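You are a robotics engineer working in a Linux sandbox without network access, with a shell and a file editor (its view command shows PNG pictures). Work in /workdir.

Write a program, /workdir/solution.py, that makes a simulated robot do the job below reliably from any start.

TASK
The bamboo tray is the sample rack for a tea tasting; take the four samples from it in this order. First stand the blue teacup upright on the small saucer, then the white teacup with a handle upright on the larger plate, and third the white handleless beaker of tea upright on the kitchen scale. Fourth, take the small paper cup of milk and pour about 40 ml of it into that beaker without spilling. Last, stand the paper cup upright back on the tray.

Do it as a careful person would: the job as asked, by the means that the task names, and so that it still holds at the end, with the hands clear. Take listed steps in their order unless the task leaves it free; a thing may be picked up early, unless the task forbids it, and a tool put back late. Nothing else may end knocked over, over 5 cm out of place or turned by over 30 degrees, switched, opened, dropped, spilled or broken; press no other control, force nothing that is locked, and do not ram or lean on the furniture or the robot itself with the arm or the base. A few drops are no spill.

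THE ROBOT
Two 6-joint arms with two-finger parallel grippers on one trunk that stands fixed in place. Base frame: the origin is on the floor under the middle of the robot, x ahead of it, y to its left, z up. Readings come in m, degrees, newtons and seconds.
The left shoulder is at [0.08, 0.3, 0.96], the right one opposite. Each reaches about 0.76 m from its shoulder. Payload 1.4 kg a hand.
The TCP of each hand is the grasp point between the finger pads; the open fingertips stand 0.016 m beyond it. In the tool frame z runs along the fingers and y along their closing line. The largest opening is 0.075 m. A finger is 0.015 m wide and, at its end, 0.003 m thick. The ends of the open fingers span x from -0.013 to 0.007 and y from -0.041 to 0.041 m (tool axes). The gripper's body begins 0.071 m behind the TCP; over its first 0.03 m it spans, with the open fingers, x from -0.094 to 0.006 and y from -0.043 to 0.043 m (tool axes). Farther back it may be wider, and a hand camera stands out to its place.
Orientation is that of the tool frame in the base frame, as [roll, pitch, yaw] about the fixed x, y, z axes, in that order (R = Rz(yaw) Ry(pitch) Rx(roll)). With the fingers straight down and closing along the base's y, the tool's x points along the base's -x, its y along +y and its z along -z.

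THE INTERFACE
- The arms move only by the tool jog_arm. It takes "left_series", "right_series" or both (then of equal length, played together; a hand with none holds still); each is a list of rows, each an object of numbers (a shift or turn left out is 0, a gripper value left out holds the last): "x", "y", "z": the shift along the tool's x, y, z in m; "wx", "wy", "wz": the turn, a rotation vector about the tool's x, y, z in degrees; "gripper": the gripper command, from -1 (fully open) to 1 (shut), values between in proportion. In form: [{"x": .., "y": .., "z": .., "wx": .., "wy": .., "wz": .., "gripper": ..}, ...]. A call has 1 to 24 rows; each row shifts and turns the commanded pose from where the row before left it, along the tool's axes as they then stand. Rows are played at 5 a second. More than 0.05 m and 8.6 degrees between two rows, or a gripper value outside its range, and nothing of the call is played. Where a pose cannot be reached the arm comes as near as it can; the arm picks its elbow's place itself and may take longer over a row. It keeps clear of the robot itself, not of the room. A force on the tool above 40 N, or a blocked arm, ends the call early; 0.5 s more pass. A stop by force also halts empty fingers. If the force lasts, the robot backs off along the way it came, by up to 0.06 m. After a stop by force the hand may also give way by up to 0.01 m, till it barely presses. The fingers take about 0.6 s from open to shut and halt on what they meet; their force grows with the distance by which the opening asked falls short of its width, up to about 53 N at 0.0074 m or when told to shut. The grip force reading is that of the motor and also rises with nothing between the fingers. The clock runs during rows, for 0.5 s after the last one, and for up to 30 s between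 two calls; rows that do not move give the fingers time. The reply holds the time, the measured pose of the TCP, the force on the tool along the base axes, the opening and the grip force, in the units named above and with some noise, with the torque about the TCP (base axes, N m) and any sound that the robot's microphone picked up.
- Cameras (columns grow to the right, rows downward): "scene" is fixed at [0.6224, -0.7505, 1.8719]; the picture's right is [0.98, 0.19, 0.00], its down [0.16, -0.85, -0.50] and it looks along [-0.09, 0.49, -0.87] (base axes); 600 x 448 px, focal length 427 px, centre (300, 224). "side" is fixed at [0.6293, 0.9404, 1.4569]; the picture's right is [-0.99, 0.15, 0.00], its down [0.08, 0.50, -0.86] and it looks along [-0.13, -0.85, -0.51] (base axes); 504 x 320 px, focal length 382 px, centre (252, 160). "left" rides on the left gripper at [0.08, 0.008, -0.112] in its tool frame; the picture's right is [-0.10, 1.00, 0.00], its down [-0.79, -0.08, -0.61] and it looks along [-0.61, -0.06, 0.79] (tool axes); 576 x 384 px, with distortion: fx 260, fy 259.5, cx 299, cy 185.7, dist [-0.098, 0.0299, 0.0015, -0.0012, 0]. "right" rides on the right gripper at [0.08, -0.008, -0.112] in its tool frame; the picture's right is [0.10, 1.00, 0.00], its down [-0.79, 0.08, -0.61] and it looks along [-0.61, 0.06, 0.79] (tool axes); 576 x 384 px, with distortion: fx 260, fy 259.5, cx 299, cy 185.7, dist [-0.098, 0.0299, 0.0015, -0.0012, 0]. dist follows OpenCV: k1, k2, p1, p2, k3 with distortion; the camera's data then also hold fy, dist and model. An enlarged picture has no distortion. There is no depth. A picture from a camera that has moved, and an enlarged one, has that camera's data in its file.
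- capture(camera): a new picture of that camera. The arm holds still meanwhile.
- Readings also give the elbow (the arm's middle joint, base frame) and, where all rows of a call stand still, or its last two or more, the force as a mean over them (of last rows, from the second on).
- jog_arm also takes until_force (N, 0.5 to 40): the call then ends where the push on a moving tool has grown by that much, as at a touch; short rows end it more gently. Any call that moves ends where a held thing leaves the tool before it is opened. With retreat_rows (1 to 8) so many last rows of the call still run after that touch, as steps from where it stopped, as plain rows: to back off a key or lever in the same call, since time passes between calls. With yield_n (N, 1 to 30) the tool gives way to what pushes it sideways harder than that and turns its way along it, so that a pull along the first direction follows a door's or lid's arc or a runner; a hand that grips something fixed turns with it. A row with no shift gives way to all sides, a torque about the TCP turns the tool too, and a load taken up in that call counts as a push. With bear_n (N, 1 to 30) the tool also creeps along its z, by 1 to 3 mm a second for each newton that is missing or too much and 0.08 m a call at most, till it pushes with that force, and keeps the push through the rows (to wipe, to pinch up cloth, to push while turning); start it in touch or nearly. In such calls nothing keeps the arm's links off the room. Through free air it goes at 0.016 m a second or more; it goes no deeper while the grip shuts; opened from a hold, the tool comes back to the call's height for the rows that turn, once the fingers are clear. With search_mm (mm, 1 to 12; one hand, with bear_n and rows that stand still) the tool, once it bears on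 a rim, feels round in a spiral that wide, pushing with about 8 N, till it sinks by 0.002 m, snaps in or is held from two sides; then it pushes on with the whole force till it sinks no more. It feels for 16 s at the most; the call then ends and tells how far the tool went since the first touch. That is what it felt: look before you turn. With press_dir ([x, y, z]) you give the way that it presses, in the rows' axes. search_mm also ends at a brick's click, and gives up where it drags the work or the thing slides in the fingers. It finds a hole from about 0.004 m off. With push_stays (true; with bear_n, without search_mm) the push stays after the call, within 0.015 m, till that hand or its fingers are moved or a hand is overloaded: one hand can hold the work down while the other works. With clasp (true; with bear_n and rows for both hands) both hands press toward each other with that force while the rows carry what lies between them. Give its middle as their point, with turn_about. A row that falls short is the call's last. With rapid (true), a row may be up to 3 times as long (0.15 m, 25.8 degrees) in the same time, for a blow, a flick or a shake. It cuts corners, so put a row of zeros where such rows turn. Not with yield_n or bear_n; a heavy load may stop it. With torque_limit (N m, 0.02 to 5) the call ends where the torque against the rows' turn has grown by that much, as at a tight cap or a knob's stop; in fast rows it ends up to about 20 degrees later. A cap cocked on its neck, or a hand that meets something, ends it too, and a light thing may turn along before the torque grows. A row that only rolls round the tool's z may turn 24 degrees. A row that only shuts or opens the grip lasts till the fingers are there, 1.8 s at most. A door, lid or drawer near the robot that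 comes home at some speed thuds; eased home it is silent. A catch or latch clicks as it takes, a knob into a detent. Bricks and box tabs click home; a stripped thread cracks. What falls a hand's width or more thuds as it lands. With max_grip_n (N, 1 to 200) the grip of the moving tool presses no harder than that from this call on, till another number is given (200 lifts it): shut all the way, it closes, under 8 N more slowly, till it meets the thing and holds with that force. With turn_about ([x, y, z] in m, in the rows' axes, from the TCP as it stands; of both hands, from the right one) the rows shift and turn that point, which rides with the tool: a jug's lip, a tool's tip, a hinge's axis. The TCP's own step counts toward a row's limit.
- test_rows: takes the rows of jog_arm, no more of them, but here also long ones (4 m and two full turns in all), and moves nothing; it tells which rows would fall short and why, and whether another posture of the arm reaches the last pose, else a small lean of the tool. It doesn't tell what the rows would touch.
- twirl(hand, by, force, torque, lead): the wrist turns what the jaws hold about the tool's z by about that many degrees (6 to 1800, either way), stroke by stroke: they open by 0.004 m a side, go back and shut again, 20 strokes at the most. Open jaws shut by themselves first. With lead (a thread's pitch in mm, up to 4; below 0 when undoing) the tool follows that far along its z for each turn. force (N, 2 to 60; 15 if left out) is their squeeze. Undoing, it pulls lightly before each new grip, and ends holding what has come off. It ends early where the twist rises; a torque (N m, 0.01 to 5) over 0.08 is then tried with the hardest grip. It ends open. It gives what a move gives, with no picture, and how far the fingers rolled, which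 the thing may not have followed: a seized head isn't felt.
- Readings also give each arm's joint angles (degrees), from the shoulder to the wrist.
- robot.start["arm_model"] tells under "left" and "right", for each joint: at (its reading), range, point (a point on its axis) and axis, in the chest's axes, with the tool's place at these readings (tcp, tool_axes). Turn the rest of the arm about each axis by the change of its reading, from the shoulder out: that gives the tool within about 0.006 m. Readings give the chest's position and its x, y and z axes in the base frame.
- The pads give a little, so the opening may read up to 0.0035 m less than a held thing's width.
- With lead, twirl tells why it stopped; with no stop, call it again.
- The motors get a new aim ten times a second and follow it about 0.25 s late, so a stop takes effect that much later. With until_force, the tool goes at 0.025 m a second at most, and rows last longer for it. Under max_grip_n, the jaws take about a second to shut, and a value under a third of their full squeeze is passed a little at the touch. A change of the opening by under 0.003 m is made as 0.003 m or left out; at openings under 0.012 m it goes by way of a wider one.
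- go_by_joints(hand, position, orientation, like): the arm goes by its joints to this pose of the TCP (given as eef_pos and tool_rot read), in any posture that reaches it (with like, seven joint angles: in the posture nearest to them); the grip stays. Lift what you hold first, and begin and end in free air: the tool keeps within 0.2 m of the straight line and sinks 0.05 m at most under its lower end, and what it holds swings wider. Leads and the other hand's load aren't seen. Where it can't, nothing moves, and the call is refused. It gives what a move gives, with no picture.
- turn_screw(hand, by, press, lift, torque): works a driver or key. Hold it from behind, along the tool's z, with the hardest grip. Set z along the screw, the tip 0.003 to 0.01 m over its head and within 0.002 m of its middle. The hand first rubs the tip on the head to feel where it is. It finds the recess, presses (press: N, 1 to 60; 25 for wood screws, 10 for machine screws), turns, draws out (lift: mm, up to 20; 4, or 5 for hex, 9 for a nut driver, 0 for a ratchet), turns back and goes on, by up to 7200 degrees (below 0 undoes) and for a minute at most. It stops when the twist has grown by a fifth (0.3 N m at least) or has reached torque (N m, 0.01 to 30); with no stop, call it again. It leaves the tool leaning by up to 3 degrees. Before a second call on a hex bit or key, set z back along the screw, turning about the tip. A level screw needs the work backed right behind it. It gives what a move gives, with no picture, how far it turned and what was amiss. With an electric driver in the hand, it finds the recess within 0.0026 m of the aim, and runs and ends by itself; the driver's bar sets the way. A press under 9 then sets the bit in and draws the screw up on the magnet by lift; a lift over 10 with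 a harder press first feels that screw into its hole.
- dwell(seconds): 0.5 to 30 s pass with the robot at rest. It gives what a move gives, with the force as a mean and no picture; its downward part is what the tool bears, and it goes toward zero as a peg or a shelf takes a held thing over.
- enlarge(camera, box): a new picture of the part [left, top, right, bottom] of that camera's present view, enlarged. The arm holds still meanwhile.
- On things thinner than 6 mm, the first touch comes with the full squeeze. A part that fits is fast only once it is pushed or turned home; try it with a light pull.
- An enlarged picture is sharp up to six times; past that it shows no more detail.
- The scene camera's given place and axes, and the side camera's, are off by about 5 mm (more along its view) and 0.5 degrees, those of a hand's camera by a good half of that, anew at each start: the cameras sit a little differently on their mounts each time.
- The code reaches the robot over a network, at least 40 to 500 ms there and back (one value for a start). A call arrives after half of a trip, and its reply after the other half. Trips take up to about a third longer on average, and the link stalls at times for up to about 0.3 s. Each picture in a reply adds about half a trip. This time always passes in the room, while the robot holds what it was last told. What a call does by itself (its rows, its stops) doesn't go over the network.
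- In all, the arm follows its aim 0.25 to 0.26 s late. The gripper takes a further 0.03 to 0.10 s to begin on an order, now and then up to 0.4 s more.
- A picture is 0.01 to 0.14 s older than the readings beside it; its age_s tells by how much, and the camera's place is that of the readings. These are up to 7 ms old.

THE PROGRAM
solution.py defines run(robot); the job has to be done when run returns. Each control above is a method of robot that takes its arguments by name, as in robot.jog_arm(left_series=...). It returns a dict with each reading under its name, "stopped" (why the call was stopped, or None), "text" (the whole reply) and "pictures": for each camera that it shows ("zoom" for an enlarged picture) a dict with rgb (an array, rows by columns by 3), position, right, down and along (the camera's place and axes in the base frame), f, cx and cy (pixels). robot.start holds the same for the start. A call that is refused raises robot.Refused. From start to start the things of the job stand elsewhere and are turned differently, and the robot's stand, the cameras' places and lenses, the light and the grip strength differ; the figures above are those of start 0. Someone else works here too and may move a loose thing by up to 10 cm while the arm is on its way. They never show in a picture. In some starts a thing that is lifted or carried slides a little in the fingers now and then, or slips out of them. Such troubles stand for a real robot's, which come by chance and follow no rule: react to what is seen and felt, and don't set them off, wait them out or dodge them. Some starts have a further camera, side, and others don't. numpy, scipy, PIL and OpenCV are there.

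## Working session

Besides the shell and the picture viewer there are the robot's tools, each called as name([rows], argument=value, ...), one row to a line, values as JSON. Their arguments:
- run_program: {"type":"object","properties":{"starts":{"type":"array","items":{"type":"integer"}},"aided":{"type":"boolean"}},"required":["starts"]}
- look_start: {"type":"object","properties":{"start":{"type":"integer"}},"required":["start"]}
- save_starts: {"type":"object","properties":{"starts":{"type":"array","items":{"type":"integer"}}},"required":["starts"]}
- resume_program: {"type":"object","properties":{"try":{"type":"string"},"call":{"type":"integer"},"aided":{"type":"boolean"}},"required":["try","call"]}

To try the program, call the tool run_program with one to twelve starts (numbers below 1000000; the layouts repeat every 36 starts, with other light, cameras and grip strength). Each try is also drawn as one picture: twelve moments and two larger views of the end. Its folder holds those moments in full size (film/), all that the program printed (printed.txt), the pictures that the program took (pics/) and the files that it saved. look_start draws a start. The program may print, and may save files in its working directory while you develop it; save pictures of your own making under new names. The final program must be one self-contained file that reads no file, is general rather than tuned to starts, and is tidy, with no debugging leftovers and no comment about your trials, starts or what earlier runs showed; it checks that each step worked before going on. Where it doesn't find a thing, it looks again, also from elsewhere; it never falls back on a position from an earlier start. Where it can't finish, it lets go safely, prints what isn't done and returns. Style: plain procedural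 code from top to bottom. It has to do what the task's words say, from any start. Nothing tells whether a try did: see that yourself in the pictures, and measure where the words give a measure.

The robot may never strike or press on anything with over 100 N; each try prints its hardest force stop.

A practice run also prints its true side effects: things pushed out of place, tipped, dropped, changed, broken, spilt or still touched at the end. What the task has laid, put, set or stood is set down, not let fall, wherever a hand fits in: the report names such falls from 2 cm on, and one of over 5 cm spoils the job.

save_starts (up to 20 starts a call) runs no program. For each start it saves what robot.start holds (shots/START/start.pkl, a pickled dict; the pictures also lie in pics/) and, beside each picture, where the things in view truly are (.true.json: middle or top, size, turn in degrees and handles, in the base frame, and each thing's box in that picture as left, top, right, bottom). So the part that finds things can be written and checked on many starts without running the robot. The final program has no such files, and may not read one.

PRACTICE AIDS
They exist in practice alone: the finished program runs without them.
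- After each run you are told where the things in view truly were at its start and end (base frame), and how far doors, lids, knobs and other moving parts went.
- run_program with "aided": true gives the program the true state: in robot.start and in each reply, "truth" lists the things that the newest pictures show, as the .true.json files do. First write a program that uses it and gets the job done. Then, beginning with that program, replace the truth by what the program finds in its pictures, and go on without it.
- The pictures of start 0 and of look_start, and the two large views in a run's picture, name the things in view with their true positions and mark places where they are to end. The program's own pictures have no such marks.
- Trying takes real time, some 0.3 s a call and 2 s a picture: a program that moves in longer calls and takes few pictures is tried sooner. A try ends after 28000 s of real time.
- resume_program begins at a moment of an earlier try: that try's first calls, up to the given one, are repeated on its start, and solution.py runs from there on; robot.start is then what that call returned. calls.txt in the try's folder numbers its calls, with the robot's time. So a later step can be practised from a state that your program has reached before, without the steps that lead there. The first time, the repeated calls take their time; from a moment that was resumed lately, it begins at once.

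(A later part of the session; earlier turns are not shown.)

```bash
cd /workdir
awk '/PICK beaker/{c++} c>=1' runs/023_start190/log.txt | grep -v "   step" | cut -c1-180 | head -75
```

```text
[180 228s] PICK beaker
[185 239s]   in_place ov33 beaker None q0.93 s0.19 [-6  8  8]
[186 239s]   sight ov34 beaker d [ -9  -3 -10] tilt [1.4 1.1] q0.92 s0.86 
[187 239s]   sight ov35 beaker d [ -9  -3 -10] tilt [1.5 1.2] q0.89 s0.86 
[187 239s]   shift [9 6 3] lean [ 0.7  0.4 -0.9]
[197 251s]   sight ov36 beaker d [0 0 1] tilt [0.1 0.2] q0.75 s0.86 
[197 251s]   shift [8 6 2] lean [ 0.7  0.2 -0.9]
[199 255s]  shut l room 26 p[673 204 982] pitch 40 lag[-1 -2 -6] r[-0.2  0.9 -0.1] w7.5
[201 257s]   sight ov37 beaker d [-3  1  1] tilt [2.5 1.9] q0.81 s0.76 
[201 257s]  hold l room 20 p[669 206 990] pitch 41 lag[ -8   3 -28] r[1.8 4.3 0.3] w7.5 cup[653 169 924] tilt 3.1 true[642 161 925] 0
[201 257s] PUT scale
[205 261s]   sight ov38 beaker d [ 0  1 -1] tilt [1.4 0.6] q0.82 s0.80 
[205 261s]  hold l room 27 p[669 207 992] pitch 39 lag[ -9   4 -34] r[1.9 5.1 0.5] w7.5 cup[655 168 925] tilt 1.6 true[644 161 924] 3
[209 265s]   sight ov39 beaker d [ 4 -4  1] tilt [-2.3 -2. ] q0.49 s0.80 REJECTED
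[209 265s]   sight ov40 beaker d [ 3 -4 -2] tilt [-0.7  1.2] q0.93 s0.86 
[209 265s]  hold l room 38 p[ 663  243 1002] pitch 38 lag[ -6   3 -34] r[1.3 5.2 0.5] w5.5 cup[657 197 924] tilt 1.4 true[646 191 922] 3
[212 271s]   !! jog_arm stopped in row 3 (left hand): the held thing left the tool; the comman None
[221 284s] survey ov41 lost [] tray[8 5] paper[7 3] plate[8 6] sauce[ 5 13] scale[ 6 11] blue [ 7 -3] white[15 -3] beake[12  2]
[221 284s] PICK beaker
[226 294s]   in_place ov42 beaker None q0.95 s0.27 [-6 10  9]
[227 294s]   sight ov43 beaker d [1 9 4] tilt [ 8.2 -3.9] q0.53 s0.90 REJECTED
[234 306s] survey ov44 lost [] tray[8 6] paper[7 3] plate[8 6] sauce[ 5 13] scale[ 6 11] blue [ 7 -3] white[15 -3] beake[12  0]
[234 306s] PICK beaker
[239 316s]   in_place ov45 beaker None q0.95 s0.27 [-6 12  9]
[240 316s]   sight ov46 beaker d [-4 13  8] tilt [11.3 -0. ] q0.69 s0.93 
[241 316s]   sight ov47 beaker d [ 1 10  4] tilt [ 7.4 -1.2] q0.36 s0.95 REJECTED
[241 316s]   shift [8 6 2] lean [ 0.7  0.2 -0.9]
[249 329s] survey ov48 lost [] tray[8 5] paper[7 3] plate[8 6] sauce[ 5 13] scale[ 6 12] blue [ 7 -3] white[15 -3] beake[12  0]
[249 329s] PICK beaker
[254 340s]   in_place ov49 beaker None q0.95 s0.27 [-6 12  8]
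[255 340s]   sight ov50 beaker d [-4 14  8] tilt [11.3  0.6] q0.66 s0.92 
[256 340s]   sight ov51 beaker d [-2 13  7] tilt [10.6 -0. ] q0.66 s0.93 
[256 340s]   shift [ 11  10 -13] lean [ 8.1 -0.1 -8.5]
[262 349s]   sight ov52 beaker d [-1  0 -1] tilt [ 0.7 -0.1] q0.63 s0.86 
[262 349s]   shift [ 12  11 -13] lean [ 8.6 -0.1 -9. ]
[267 356s]  shut l room 38 p[658 269 983] pitch 42 lag[ 2  1 -9] r[-0.   0.3  0.1] w8.0
[272 361s]   sight ov53 beaker d [-2  2  2] tilt [1.3 1.3] q0.84 s0.76 
[272 361s]  hold l room 32 p[658 269 991] pitch 42 lag[ -9   0 -24] r[ 1.1  4.1 -0.5] w7.7 cup[649 229 926] tilt 1.9 true[637 221 923] 11
[272 361s] PUT scale
[278 367s]   sight ov54 beaker d [1 0 0] tilt [ 0.6 -0.8] q0.89 s0.78 
[278 367s]  hold l room 37 p[657 270 996] pitch 40 lag[ -7   0 -34] r[ 1.   5.5 -0.2] w7.7 cup[651 228 932] tilt 1.0 true[636 221 928] 10
[282 371s]   sight ov55 beaker d [ 3  0 -1] tilt [0.7 0.3] q0.68 s0.76 
[282 371s]  hold l room 46 p[644 305 996] pitch 41 lag[ -8  -1 -32] r[ 0.7  5.1 -0.4] w6.7 cup[643 262 931] tilt 0.8 true[630 256 927] 11
[285 374s]   in_place ov56 tray False q0.68 s0.47 [15 -1  1]
[288 377s]   sight ov57 beaker d [ 4 -2 -2] tilt [-1.  -1.7] q0.75 s0.77 
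[288 377s]  hold l room 46 p[ 628  340 1021] pitch 40 lag[ -7   0 -33] r[ 0.3  5.3 -0.2] w6.7 cup[635 294 955] tilt 1.9 true[618 289 954] 11
[296 386s]   sight ov58 beaker d [ 0 -1 -1] tilt [-1.9  0.7] q0.80 s0.74 
[296 386s]  hold l room 52 p[ 587  407 1021] pitch 42 lag[ -7  -3 -34] r[-0.4  5.1 -0.3] w6.7 cup[598 363 953] tilt 2.0 true[581 358 953] 10
[301 392s]   sight ov59 beaker d [0 0 0] tilt [ 0.2 -0.2] q0.79 s0.77 
[301 392s]  hold l room 57 p[ 544  464 1027] pitch 41 lag[ -6  -3 -26] r[-1.   4.6 -0.5] w6.7 cup[560 423 959] tilt 0.3 true[543 416 956] 12
[306 399s]   sight ov60 beaker d [0 0 0] tilt [ 1.2 -0.1] q0.70 s0.77 
[306 399s]  hold l room 59 p[ 489  514 1024] pitch 41 lag[ -7  -4 -26] r[-1.6  4.6 -0.5] w6.7 cup[511 476 955] tilt 1.2 true[493 468 953] 12
[309 403s]   z 926 926 940 938 932 935 932 931 936 949 957 956 942 939 947 944 952 954 959 958 958 958 957 956 956 955 942 943 935
[311 403s]   sight ov61 beaker d [0 0 0] tilt [-1.5 -0.2] q0.72 s0.74 
[311 403s]  hold l room 62 p[ 491  516 1003] pitch 42 lag[-10  -4 -17] r[-1.5  3.6 -0.3] w6.7 cup[514 476 936] tilt 1.5 true[496 471 936] 11
[318 412s]  lowered miss [ 3  0 -5] l room 64 p[496 515 991] pitch 41 lag[ 0 -1  3] r[ 0.  -0.8  0. ] w6.7 cup[519 477 923] tilt 0.8 true[501 472 924] 12
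[327 423s] survey ov62 lost [] tray[8 6] paper[7 3] plate[8 6] sauce[ 5 13] scale[ 6 11] blue [ 7 -3] white[15 -3] beake[6 8]
[327 423s] PICK paper cup
[333 434s]   sight ov63 paper cup d [ 33 -20 -25] tilt [-1.6  0.1] q0.39 s0.77 REJECTED
[333 434s]   shift [ 12  11 -13] lean [ 8.6 -0.1 -9. ]
[340 446s] survey ov64 lost [] tray[8 6] paper[7 3] plate[8 6] sauce[ 5 13] scale[ 6 11] blue [ 7 -3] white[15 -3] beake[6 9]
[340 446s] PICK paper cup
[346 456s]   sight ov65 paper cup d [-7 -5  7] tilt [-0.8  0.3] q0.31 s0.77 REJECTED
[346 456s]   shift [ 12  11 -13] lean [ 8.6 -0.1 -9. ]
[353 467s] survey ov66 lost [] tray[8 6] paper[7 3] plate[8 6] sauce[ 5 13] scale[ 6 11] blue [ 7 -3] white[15 -3] beake[6 8]
[353 467s] PICK paper cup
[359 477s]   sight ov67 paper cup d [ 34 -22 -25] tilt [-1.6  0.7] q0.33 s0.76 REJECTED
[359 477s]   shift [ 12  11 -13] lean [ 8.6 -0.1 -9. ]
[366 488s] survey ov68 lost [] tray[8 6] paper[7 4] plate[8 6] sauce[ 5 13] scale[ 6 11] blue [ 7 -3] white[15 -3] beake[6 8]
[366 488s] PICK paper cup
[372 499s]   sight ov69 paper cup d [ 25 -22 -22] tilt [-0.9  0.6] q0.34 s0.75 REJECTED
[372 499s]   shift [ 12  11 -13] lean [ 8.6 -0.1 -9. ]
[379 510s] survey ov70 lost [] tray[8 6] paper[7 3] plate[8 6] sauce[ 5 13] scale[ 6 11] blue [ 8 -3] white[15 -3] beake[6 9]
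[379 510s] PICK paper cup
[385 521s]   sight ov71 paper cup d [ 22 -16 -23] tilt [-1.2  0.1] q0.41 s0.70 REJECTED
```

```bash
cd /workdir && awk '/PICK beaker/{c++} c>=1' runs/023_start182/log.txt | cut -c1-180 | head -120
```

```text
[173 274s] PICK beaker
[178 286s]   in_place ov29 beaker None q1.00 s0.11 [-5  6  9]
[179 286s]   sight ov30 beaker d [  5   4 -16] tilt [-2.5  4.1] q0.92 s0.88 
[180 286s]   sight ov31 beaker d [  5   4 -16] tilt [-2.6  4.1] q0.89 s0.88 
[180 286s]   shift [-12  -9  12] lean [-2.3 -1.4  2.6]
[188 300s]   sight ov32 beaker d [ 0 -2  1] tilt [0.5 0.4] q0.85 s0.85 
[188 300s]   shift [-13  -7  10] lean [-2.1 -1.9  2.4]
[194 310s]  shut l room 29 p[655 193 984] pitch 38 lag[ 0 -2  3] r[-0.7 -0.3 -0.2] w7.6
[197 314s]   sight ov33 beaker d [-2  0 -1] tilt [1.3 1.8] q0.87 s0.78 
[197 314s]  hold l room 21 p[653 194 995] pitch 38 lag[-10   3 -29] r[1.9 4.6 0.1] w7.4 cup[639 155 926] tilt 2.3 true[645 160 926] 0
[197 314s] PUT scale
[199 317s]    step [641 154 925] miss [ 0  1 -2] w7.3
[200 317s]   sight ov34 beaker d [0 0 0] tilt [0.9 1.4] q0.92 s0.78 
[200 317s]  hold l room 28 p[653 195 991] pitch 37 lag[ -9   3 -40] r[1.8 5.7 0.1] w7.3 cup[640 155 923] tilt 1.7 true[646 161 921] 1
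[201 320s]    step [643 171 935] miss [ 1  0 -1] w7.3
[203 323s]    step [644 190 935] miss [1 0 1] w7.3
[204 325s]    step [645 210 935] miss [1 0 1] w7.3
[206 327s]    step [645 230 935] miss [0 0 0] w7.3
[207 327s]   sight ov35 beaker d [ 0  1 -1] tilt [0.5 0.8] q0.84 s0.78 
[207 327s]  hold l room 37 p[ 649  272 1003] pitch 36 lag[ -9   1 -37] r[0.9 5.7 0. ] w7.3 cup[644 230 934] tilt 0.9 true[649 237 933] 3
[208 330s]    step [644 249 935] miss [ 0 -1  0] w7.3
[210 333s]    step [643 268 935] miss [0 0 0] w7.3
[211 335s]    step [641 287 939] miss [ 0 -1 -2] w7.3
[214 339s]    step [638 306 947] miss [ 1  0 -1] w7.3
[215 339s]   sight ov36 beaker d [0 1 1] tilt [1.  0.3] q0.76 s0.78 
[215 339s]  hold l room 42 p[ 637  349 1014] pitch 36 lag[ -8   0 -41] r[ 0.2  6.1 -0.1] w7.3 cup[637 307 946] tilt 1.0 true[642 314 944] 3
[217 343s]    step [635 325 949] miss [-1  0  2] w7.3
[219 346s]    step [631 344 951] miss [ 0 -1  2] w7.3
[220 347s]    step [626 362 946] miss [-2  0  2] w7.3
[222 350s]    step [621 380 939] miss [-2 -1  0] w7.3
[223 350s]   sight ov37 beaker d [0 0 0] tilt [ 0.2 -0. ] q0.89 s0.78 
[223 350s]  hold l room 49 p[ 612  421 1006] pitch 36 lag[ -9  -1 -36] r[-0.6  6.  -0. ] w7.3 cup[619 379 939] tilt 0.2 true[624 387 936] 4
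[224 353s]    step [615 400 938] miss [-1 -2  1] w7.3
[225 353s]   in_place ov38 scale None q1.00 s0.35 [ 0 -1  0]
[226 356s]    step [609 417 938] miss [-1 -2  1] w7.3
[227 357s]    step [602 435 938] miss [-1 -1  2] w7.3
[228 357s]   in_place ov39 scale None q1.00 s0.27 [ 1 -1 -3]
[229 360s]   z 917 922 933 936 936 935 934 935 937 941 945 951 950 953 947 938 938 938 939 939
[230 360s]   in_place ov40 scale None q1.00 s0.27 [ 1 -1 -2]
[231 360s]   sight ov41 scale d [-1 -3  0] tilt [0.2 0.9] q1.00 s0.19 REJECTED
[231 360s] PUT BACK
[232 360s] survey ov42 lost [] tray[-9 -5] paper[-6 -6] plate[-11  -4] sauce[-12   1] scale[-7 -3] blue [-10  -9] white[-8 -9]
[236 368s]    step [601 434 957] miss [0 0 3] w6.8
[237 368s]   sight ov43 beaker d [ 5  1 -1] tilt [ 0.4 -3. ] q0.90 s0.80 
[237 368s]  hold l room 51 p[ 589  475 1026] pitch 36 lag[ -8  -2 -31] r[-1.   5.6  0.3] w6.8 cup[607 435 958] tilt 3.0 true[608 443 953] 7
[240 374s]    step [607 419 957] miss [ 0 -1  1] w6.7
[242 376s]    step [613 402 957] miss [1 0 1] w6.6
[243 378s]    step [619 384 957] miss [0 1 1] w6.6
[244 380s]    step [624 368 962] miss [2 2 3] w6.6
[245 380s]   sight ov44 beaker d [2 0 0] tilt [-0.4 -1.5] q0.79 s0.80 
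[245 380s]  hold l room 30 p[ 618  413 1034] pitch 38 lag[ -9   3 -21] r[-0.2  4.2  1. ] w6.6 cup[628 370 965] tilt 1.6 true[632 381 960] 6
[246 383s]    step [629 350 970] miss [2 2 3] w6.6
[251 389s]    step [633 332 970] miss [ 0  0 -2] w6.6
[252 390s]    step [636 315 968] miss [-1  1  3] w6.6
[255 395s]    step [639 297 963] miss [0 0 3] w6.0
[256 395s]   sight ov45 beaker d [ 8 -2  0] tilt [-1.3 -5.6] q0.75 s0.75 
[256 395s]  hold l room 17 p[ 639  340 1034] pitch 39 lag[ -9   4 -17] r[1.  3.9 0.7] w6.0 cup[647 295 965] tilt 5.8 true[649 306 957] 8
[258 398s] PUT BACK
[259 398s] survey ov46 lost [] tray[-8 -6] paper[-6 -6] plate[-11  -4] sauce[-12   1] scale[-7 -3] blue [-10  -9] white[-8 -9]
[260 401s] PUT BACK
[261 401s] survey ov47 lost [] tray[-8 -6] paper[-6 -6] plate[-11  -4] sauce[-12   1] scale[-7 -3] blue [-10  -9] white[-8 -9]
[262 403s]    step [639 297 963] miss [-4 -4  2] w6.0
[263 405s] PUT BACK
[264 405s] survey ov48 lost [] tray[-8 -6] paper[-6 -6] plate[-11  -4] sauce[-12   1] scale[-7 -3] blue [-10  -9] white[-8 -9]
[267 411s] PUT BACK
[268 411s] survey ov49 lost [] tray[-9 -6] paper[-6 -6] plate[-11  -4] sauce[-12   1] scale[-7 -3] blue [-10  -9] white[-8 -9]
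[270 416s]    step [629 350 970] miss [-1  0  2] w5.5
[271 418s]    step [624 368 962] miss [0 0 1] w5.5
[274 422s]    step [619 384 957] miss [ 1  1 -2] w5.5
[275 424s]    step [613 402 957] miss [-1  1 -2] w5.5
[276 426s]    step [607 419 957] miss [ 1  1 -2] w5.5
[277 427s]    step [601 434 957] miss [-1  1 -3] w5.5
[278 429s]    step [602 435 938] miss [-3  0 -2] w5.5
[279 431s]    step [609 417 938] miss [-5  3 -1] w5.5
[283 436s]    step [615 400 938] miss [ 0 -1 -1] w5.5
[284 438s]    step [621 380 939] miss [ 1  0 -2] w5.5
[285 440s]    step [626 362 946] miss [ 3 -1 -1] w5.5
[286 442s]    step [631 344 951] miss [ 4 -1 -1] w5.5
[287 444s]    step [635 325 949] miss [ 4 -1  0] w5.5
[291 449s]    step [638 306 947] miss [ 0 -1  1] w5.5
[294 454s]    step [641 287 939] miss [1 1 2] w5.5
[296 457s]    step [643 268 935] miss [ 0  0 -1] w5.5
[297 458s]    step [644 249 935] miss [ 1 -1  0] w5.5
[298 460s]    step [645 230 935] miss [ 1 -2  0] w5.5
[299 462s]    step [645 210 935] miss [ 1 -2  2] w5.5
[304 469s] PUT BACK
[305 469s] survey ov50 lost [] tray[-8 -5] paper[-6 -6] plate[-11  -4] sauce[-12   1] scale[-7 -3] blue [-10  -9] white[-8 -9]
[305 469s] PUT BACK
[306 469s] survey ov51 lost [] tray[-9 -5] paper[-6 -6] plate[-11  -4] sauce[-12   1] scale[-7 -3] blue [-10  -9] white[-8 -9]
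[306 469s] PUT BACK
[307 469s] survey ov52 lost [] tray[-9 -5] paper[-6 -6] plate[-11  -4] sauce[-12   1] scale[-7 -3] blue [-10  -9] white[-8 -9]
[307 469s] PUT BACK
[308 469s] survey ov53 lost [] tray[-9 -5] paper[-6 -6] plate[-11  -4] sauce[-12   1] scale[-7 -3] blue [-10  -9] white[-8 -9]
[308 469s] PUT BACK
[309 469s] survey ov54 lost [] tray[-9 -5] paper[-6 -6] plate[-11  -4] sauce[-12   1] scale[-7 -3] blue [-10  -9] white[-8 -9]
[309 469s] PUT BACK
[310 469s] survey ov55 lost [] tray[-9 -5] paper[-6 -6] plate[-11  -4] sauce[-12   1] scale[-7 -3] blue [-10  -9] white[-8 -9]
[310 469s] PUT BACK
[311 469s] survey ov56 lost [] tray[-9 -5] paper[-6 -6] plate[-11  -4] sauce[-12   1] scale[-7 -3] blue [-10  -9] white[-8 -9]
[311 469s] PUT BACK
[312 469s] survey ov57 lost [] tray[-9 -5] paper[-6 -6] plate[-11  -4] sauce[-12   1] scale[-7 -3] blue [-10  -9] white[-8 -9]
[312 469s] PUT BACK
[313 469s] survey ov58 lost [] tray[-9 -5] paper[-6 -6] plate[-11  -4] sauce[-12   1] scale[-7 -3] blue [-10  -9] white[-8 -9]
[314 469s]   sight ov59 beaker d [10 -2 -5] tilt [-0.8 -8.5] q0.86 s0.78 
[314 469s]  hold l room -18 p[ 650  233 1014] pitch 44 lag[-17   5 -48] r[0.3 5.8 1. ] w5.0 cup[656 188 939] tilt 8.6 true[661 195 930] 10
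[321 490s]  lowered miss [ -9   1 -11] l room -29 p[640 235 992] pitch 46 lag[-16   3   3] r[-1.8 -5.5 -0.3] w5.0 cup[644 189 917] tilt 6.7 true[648 197 912] 10
[332 510s] survey ov60 lost ['beaker'] tray[-8 -5] paper[-7 -6] plate[-11  -4] sauce[-11   1] scale[-7 -4] blue [-10  -9] white[-7 -9] beake[ 71 -30]
[333 510s] survey ov61 lost ['beaker'] tray[-8 -5] paper[-7 -6] plate[-11  -4] sauce[-11   1] scale[-7 -4] blue [-10  -9] white[-7 -9] beake[ 71 -30]
[334 510s] survey ov62 lost ['beaker'] tray[-8 -5] paper[-7 -6] plate[-11  -4] sauce[-11   1] scale[-7 -4] blue [-10  -9] white[-7 -9] beake[ 71 -30]
[336 518s] survey ov63 lost ['beaker'] tray[-8 -5] paper[-7 -6] plate[-11  -4] sauce[-11   1] scale[-7 -4] blue [-10  -9] white[-7 -9] beake[ 71 -30]
[341 530s] survey ov64 lost ['beaker'] tray[-8 -5] paper[-7 -6] plate[-11  -4] sauce[-11   1] scale[-7 -4] blue [-10  -9] white[-7 -9] beake[ 71 -30]
[344 536s] END real 843 blue [2 2 4] t0 white[-10   5   6] t0 beake[ -12 -206  -14] t81 paper[-80  90   6] t0
```

```bash
cd /workdir && awk '/PICK paper/{c++} c>=1' runs/023_start189/log.txt | grep -v "   step\|sight\|in_place\| hold \|   z " | cut -c1-150 | head -90; ls runs/023_start189/pics | wc -l; du -sh runs; df -h /workdir | tail -1
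```

```text
[264 307s] PICK paper cup
[270 317s]   shift [ 11   3 -12] lean [ 1.3  2.9 -1.7]
[275 324s]   shift [ 10   2 -12] lean [ 1.2  2.7 -1.6]
[278 330s]  shut l room 59 p[ 505  176 1004] pitch 45 lag[4 2 8] r[ 0.6 -1.   0.8] w5.2
[281 332s]   glance scene None
[282 332s]   glance side None
[282 332s] LOOKOUTS 3
[322 368s]   glance scene None
[323 368s]   glance side None
[325 368s]   glance left 300
[328 370s]   glance left 300
[331 372s]   glance left 300
[360 401s]  tip 36.0 tw0 is 35.7 w5.0 room 55 lip[ 13 -29  43] true lip[ 13 -31  46] 36
[363 401s]   shift [ 10   2 -14] lean [ 1.6  2.4 -1.8]
[364 404s]  tip 36.0 tw0 is 36.2 w5.0 room 54 lip[ 11 -30  43] true lip[ 11 -31  49] 36
[365 405s]  tip 43.0 tw0 is 42.6 w5.0 room 56 lip[ 11 -22  42] true lip[ 11 -24  48] 43
[366 405s]   glance scene None
[367 405s]   glance side None
[370 412s]  tip 0.0 tw0 is 1.4 w5.0 room 47 lip[ 32 -92  50] true lip[ 32 -90  55] 2
[371 412s]   glance scene None
[372 412s]   glance side None
[372 412s] LOOKOUTS 3
[408 444s]   glance left 300
[411 446s]   glance left 300
[414 448s]   glance left 300
[443 479s]  tip 36.0 tw0 is 35.7 w5.0 room 53 lip[ 12 -30  44] true lip[ 11 -32  49] 36
[446 479s]   shift [ 10   2 -14] lean [ 1.8  2.2 -1.9]
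[447 482s]  tip 36.0 tw0 is 36.0 w5.0 room 52 lip[ 12 -30  43] true lip[ 11 -32  49] 36
[448 484s]  tip 49.0 tw0 is 48.5 w5.0 room 51 lip[  7 -15  43] true lip[  7 -18  50] 48
[449 484s]   glance scene None
[450 484s]   glance side None
[453 492s]  tip 0.0 tw0 is 1.6 w5.0 room 46 lip[ 32 -92  50] true lip[ 30 -91  56] 2
[454 492s]   glance scene None
[455 492s]   glance side None
[455 492s] LOOKOUTS 3
[482 516s]   glance left 300
[485 518s]   glance left 300
[488 520s]   glance left 300
[518 552s]  tip 36.0 tw0 is 35.5 w5.0 room 52 lip[ 12 -30  43] true lip[ 11 -32  47] 36
[521 552s]   shift [  9   2 -13] lean [ 2.   2.2 -2.1]
[523 556s]  tip 36.0 tw0 is 36.1 w5.0 room 49 lip[ 11 -30  44] true lip[ 11 -32  51] 36
[525 558s]  tip 54.2 tw0 is 53.5 w5.0 room 44 lip[  6 -11  38] true lip[  8 -13  46] 54
[526 558s]   glance scene None
[527 558s]   glance side None
[530 566s]  tip 0.0 tw0 is 0.9 w5.0 room 42 lip[ 34 -92  43] true lip[ 34 -91  49] 0
[531 566s]   glance scene None
[532 566s]   glance side None
[532 566s] LOOKOUTS 3
[555 588s]   glance left 300
[558 590s]   glance left 300
[561 592s]   glance left 300
[585 619s]  tip 36.0 tw0 is 35.7 w4.9 room 53 lip[ 15 -29  41] true lip[ 15 -30  45] 35
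[588 619s]   shift [  5   2 -11] lean [ 2.   2.4 -2.2]
[590 624s]  tip 36.0 tw0 is 36.3 w4.9 room 52 lip[ 13 -30  44] true lip[ 17 -32  49] 36
[592 627s]  tip 58.8 tw0 is 58.6 w4.9 room 47 lip[  9 -11  32] true lip[ 15 -12  36] 59
[593 627s]   glance scene None
[594 627s]   glance side None
[598 636s]  tip 0.0 tw0 is 1.1 w4.9 room 39 lip[ 46 -86  40] true lip[ 48 -83  45] 0
[599 636s]   glance scene None
[600 636s]   glance side None
[600 636s] LOOKOUTS 3
[629 663s]   glance left 300
[632 665s]   glance left 300
[635 667s]   glance left 300
[659 694s]  tip 36.0 tw0 is 35.6 w4.9 room 52 lip[ 13 -29  41] true lip[ 16 -31  44] 35
[662 694s]   shift [  6   1 -10] lean [ 2.2  2.4 -2.4]
[663 697s]  tip 36.0 tw0 is 35.9 w4.9 room 52 lip[ 12 -30  41] true lip[ 14 -30  44] 35
[665 701s]  tip 63.5 tw0 is 63.2 w4.6 room 38 lip[  7 -12  37] true lip[ 15 -12  42] 64
[666 701s]   glance scene None
[667 701s]   glance side None
[671 711s]  tip 0.0 tw0 is 1.0 w4.6 room 45 lip[ 33 -93  48] true lip[ 39 -89  50] 6
[672 711s]   glance scene None
[673 711s]   glance side None
[673 711s] LOOKOUTS 3
[698 733s]   glance left 318
[701 735s]   glance left 318
[704 737s]   glance left 318
[734 769s]  tip 36.0 tw0 is 36.0 w3.4 room 29 lip[ 14 -29  42] true lip[ 19 -25  46] 35
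[737 769s]   shift [ 4  2 -7] lean [ 2.1  2.4 -2.4]
[739 774s]  tip 36.0 tw0 is 35.9 w3.4 room 23 lip[ 13 -30  45] true lip[ 19 -30  46] 35
[741 778s]  tip 66.3 tw0 is 66.1 w3.4 room 27 lip[ 11 -11  28] true lip[ 21 -13  31] 66
[742 778s]   glance scene None
[743 778s]   glance side None
[747 788s]  tip 0.0 tw0 is 5.4 w3.4 room -8 lip[ 58 -87  41] true lip[ 59 -85  36] 4
[748 788s]   glance scene None
[749 788s]   glance side None
[749 788s] LOOKOUTS 3
[751 791s] PUT BACK
[752 791s] survey ov98 lost ['tray'] tray[8 1] plate[9 2] sauce[7 9] scale[7 4] blue [ 8 -1] white[10 -2] beake[7 1]
[800 838s]  lowered miss [-6  1  2] l room 29 p[ 484  180 1008] pitch 66 lag[-10   2   3] r[-0.4  1.7 -0.1] w3.4 cup[499 209 917] tilt 1.7 true[497 21
5028
8.4G	runs
/dev/vda        252G   11G   71G  13% /
```

View /workdir/runs/023_start189/film.png

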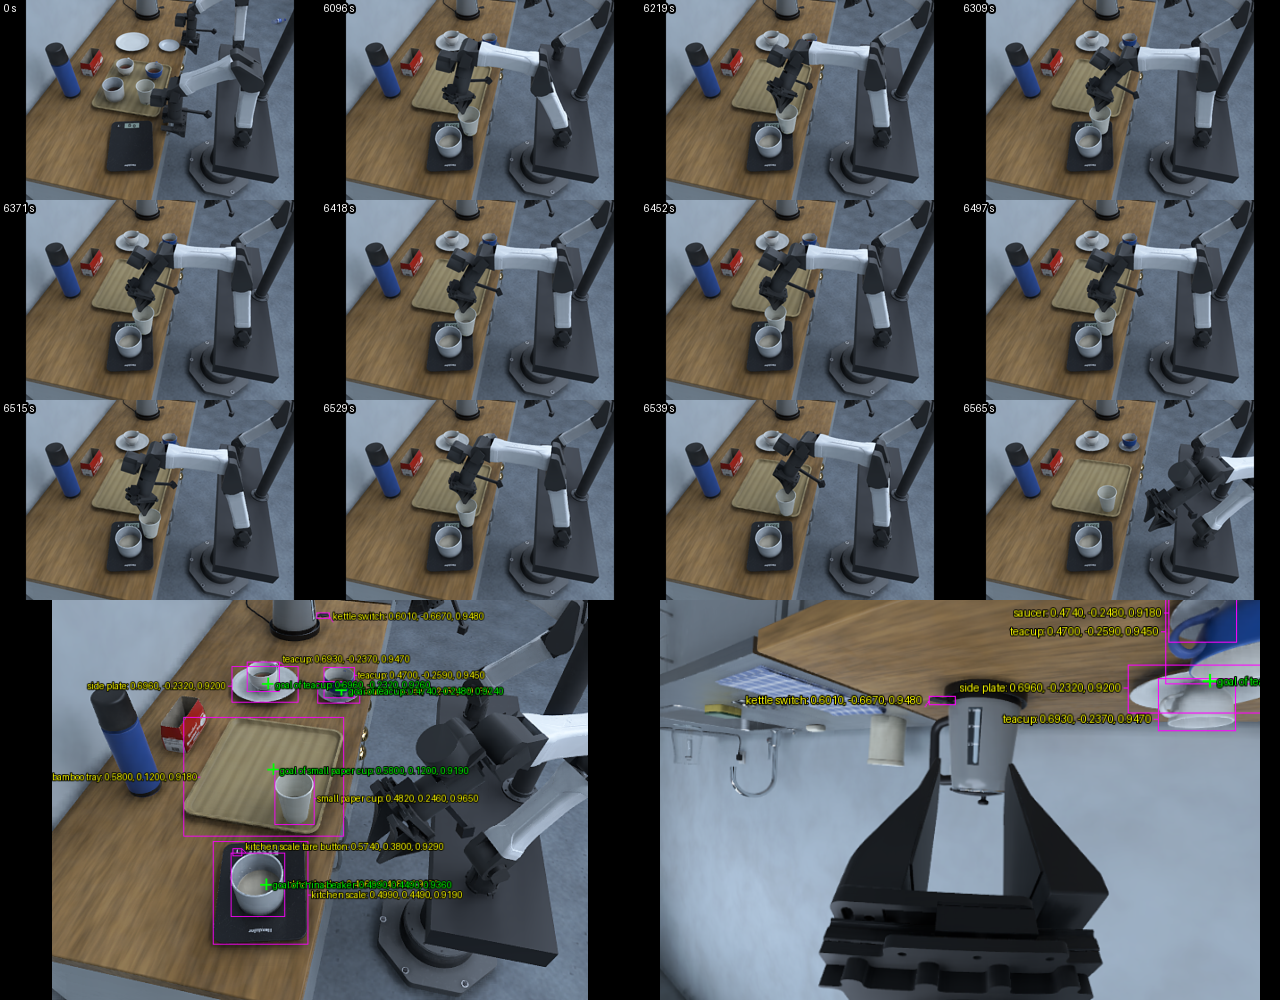

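```bash
cd /workdir; ls; wc -l p*.py dbg.py; cat build.sh
```

```text
build.sh
c1.py
c2.py
c3.py
c4.py
c5.py
c6.py
c7.py
c8.py
c9.py
core.py
cstat.py
dbg.py
ed.py
exp.py
lib.py
mont.py
mov.py
o_empty.py
o_move.py
o_noside.py
o_own.py
ocr0.py
ocr1.py
ocr2.py
old
ov.py
p1_base.py
p2_vision.py
p2b_display.py
p3_plan.py
p4_arm.py
p5_job.py
pics
pours.py
reach.py
runs
s1.py
s2.py
s3.py
seen.pkl
shots
sim.py
solution.py
start0
t1.py
tdet.py
tocr.py
tplan.py
tr.py
v
vis.py
vis2.py
  105 p1_base.py
  338 p2_vision.py
   48 p2b_display.py
  284 p3_plan.py
  267 p4_arm.py
  307 p5_job.py
   12 pours.py
  115 dbg.py
 1476 total
cd /workdir; cat p1_base.py p2_vision.py p2b_display.py p3_plan.py p4_arm.py p5_job.py "$@" > solution.py; python3 -m pyflakes solution.py 2>/dev/null; python3 -c "import solution"
```

```bash
cd /workdir; cat p1_base.py
```

```text
"""Serve a tea tasting: three cups go from the tray to their places, then 40 ml of milk into the beaker.

Every cup is carried by a pinch of its rim. A fixed camera finds the things, the hand's camera guides the
fingers, and the scale's display meters the milk. Lengths are in metres, and a pose is a 4 x 4 matrix.
"""
import cv2
import numpy as np
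from scipy.ndimage import map_coordinates
from scipy.spatial.transform import Rotation

UP = np.array([0.0, 0.0, 1.0])
COUNTER, FRONT_EDGE = .91, .31

# Round things as (radius, height) from foot to rim; flat things as half length, half width, corner radius, height.
TEACUP = [(.022, 0), (.022, .006), (.0255, .009), (.0325, .015), (.037, .022), (.040, .030), (.0415, .039),
          (.0425, .050), (.043, .061)]
PROFILE = {
    'blue teacup': TEACUP,
    'white teacup': TEACUP,
    'beaker': [(.040, 0), (.0435, .003), (.045, .009), (.0457, .040), (.0465, .0775)],
    'paper cup': [(.0266, 0), (.0374, .094), (.0392, .0965)],
    'saucer': [(.061, .0155)],
    'plate': [(.0992, .0195)],
}
SLAB = {'scale': (.085, .110, .020, .018), 'tray': (.181, .159, .030, .016)}
CUPS = ('blue teacup', 'beaker', 'white teacup', 'paper cup')
FLATS = ('plate', 'saucer', 'tray', 'scale')
THINGS = ('tray',) + CUPS + FLATS  # the tray twice: to tell where the cups are, and then with the cups masked out
HANDLE = np.array([[.052, 0, .052], [.062, 0, .049], [.066, 0, .040], [.061, 0, .030], [.050, 0, .024]])

# For what a cup may stand on: the height of its seat, and how far from the middle a cup may stand.
SEAT = {'saucer': (.004, .012), 'plate': (.006, .035), 'scale': (.018, .040), 'tray': (.006, .100)}


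# ---------------------------------------------------------------- geometry

def unit(v):
    return v / np.linalg.norm(v, axis=-1, keepdims=True)


def spin(vectors):
    vectors = np.asarray(vectors, float)
    return Rotation.from_rotvec(vectors.reshape(-1, 3)).as_matrix().reshape(vectors.shape + (3,))


def spin_about(axis, degrees):
    return spin(np.radians(degrees)[..., None] * np.eye(3)['xyz'.index(axis)])


def turn_of(R):
    return Rotation.from_matrix(R).as_rotvec()


def frame(position=(0, 0, 0), R=np.eye(3)):
    position = np.asarray(position, float)
    T = np.zeros(np.broadcast_shapes(position.shape[:-1], R.shape[:-2]) + (4, 4))
    T[..., :3, :3], T[..., :3, 3], T[..., 3, 3] = R, position, 1
    return T


def origin(T):
    return T[..., :3, 3]


def axes(T):
    return T[..., :3, :3]


def shifted(T, shift):
    return frame(origin(T) + shift, axes(T))


def apply(T, points):
    return points @ np.swapaxes(axes(T), -1, -2) + origin(T)[..., None, :]


def heading_of(v):
    return np.degrees(np.arctan2(v[..., 1], v[..., 0]))


def tilt_of(T):
    return np.degrees(np.arccos(np.clip(T[2, 2], -1, 1)))


def apart(A, B):
    return np.linalg.norm((origin(A) - origin(B))[..., :2], axis=-1)


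def angle_between(A, B):
    return np.degrees(np.linalg.norm(turn_of(axes(A).T @ axes(B))))


def tool_axes(heading, pitch):
    """The tool pointing along a heading and so many degrees below level, with its fingers side by side."""
    return spin_about('z', heading) @ spin_about('y', pitch + 90)


def grid(*values):
    return [v.ravel() for v in np.meshgrid(*values, indexing='ij')]


def circle(count):
    angles = np.arange(count) * 2 * np.pi / count
    return np.column_stack([np.cos(angles), np.sin(angles), 0 * angles])
```

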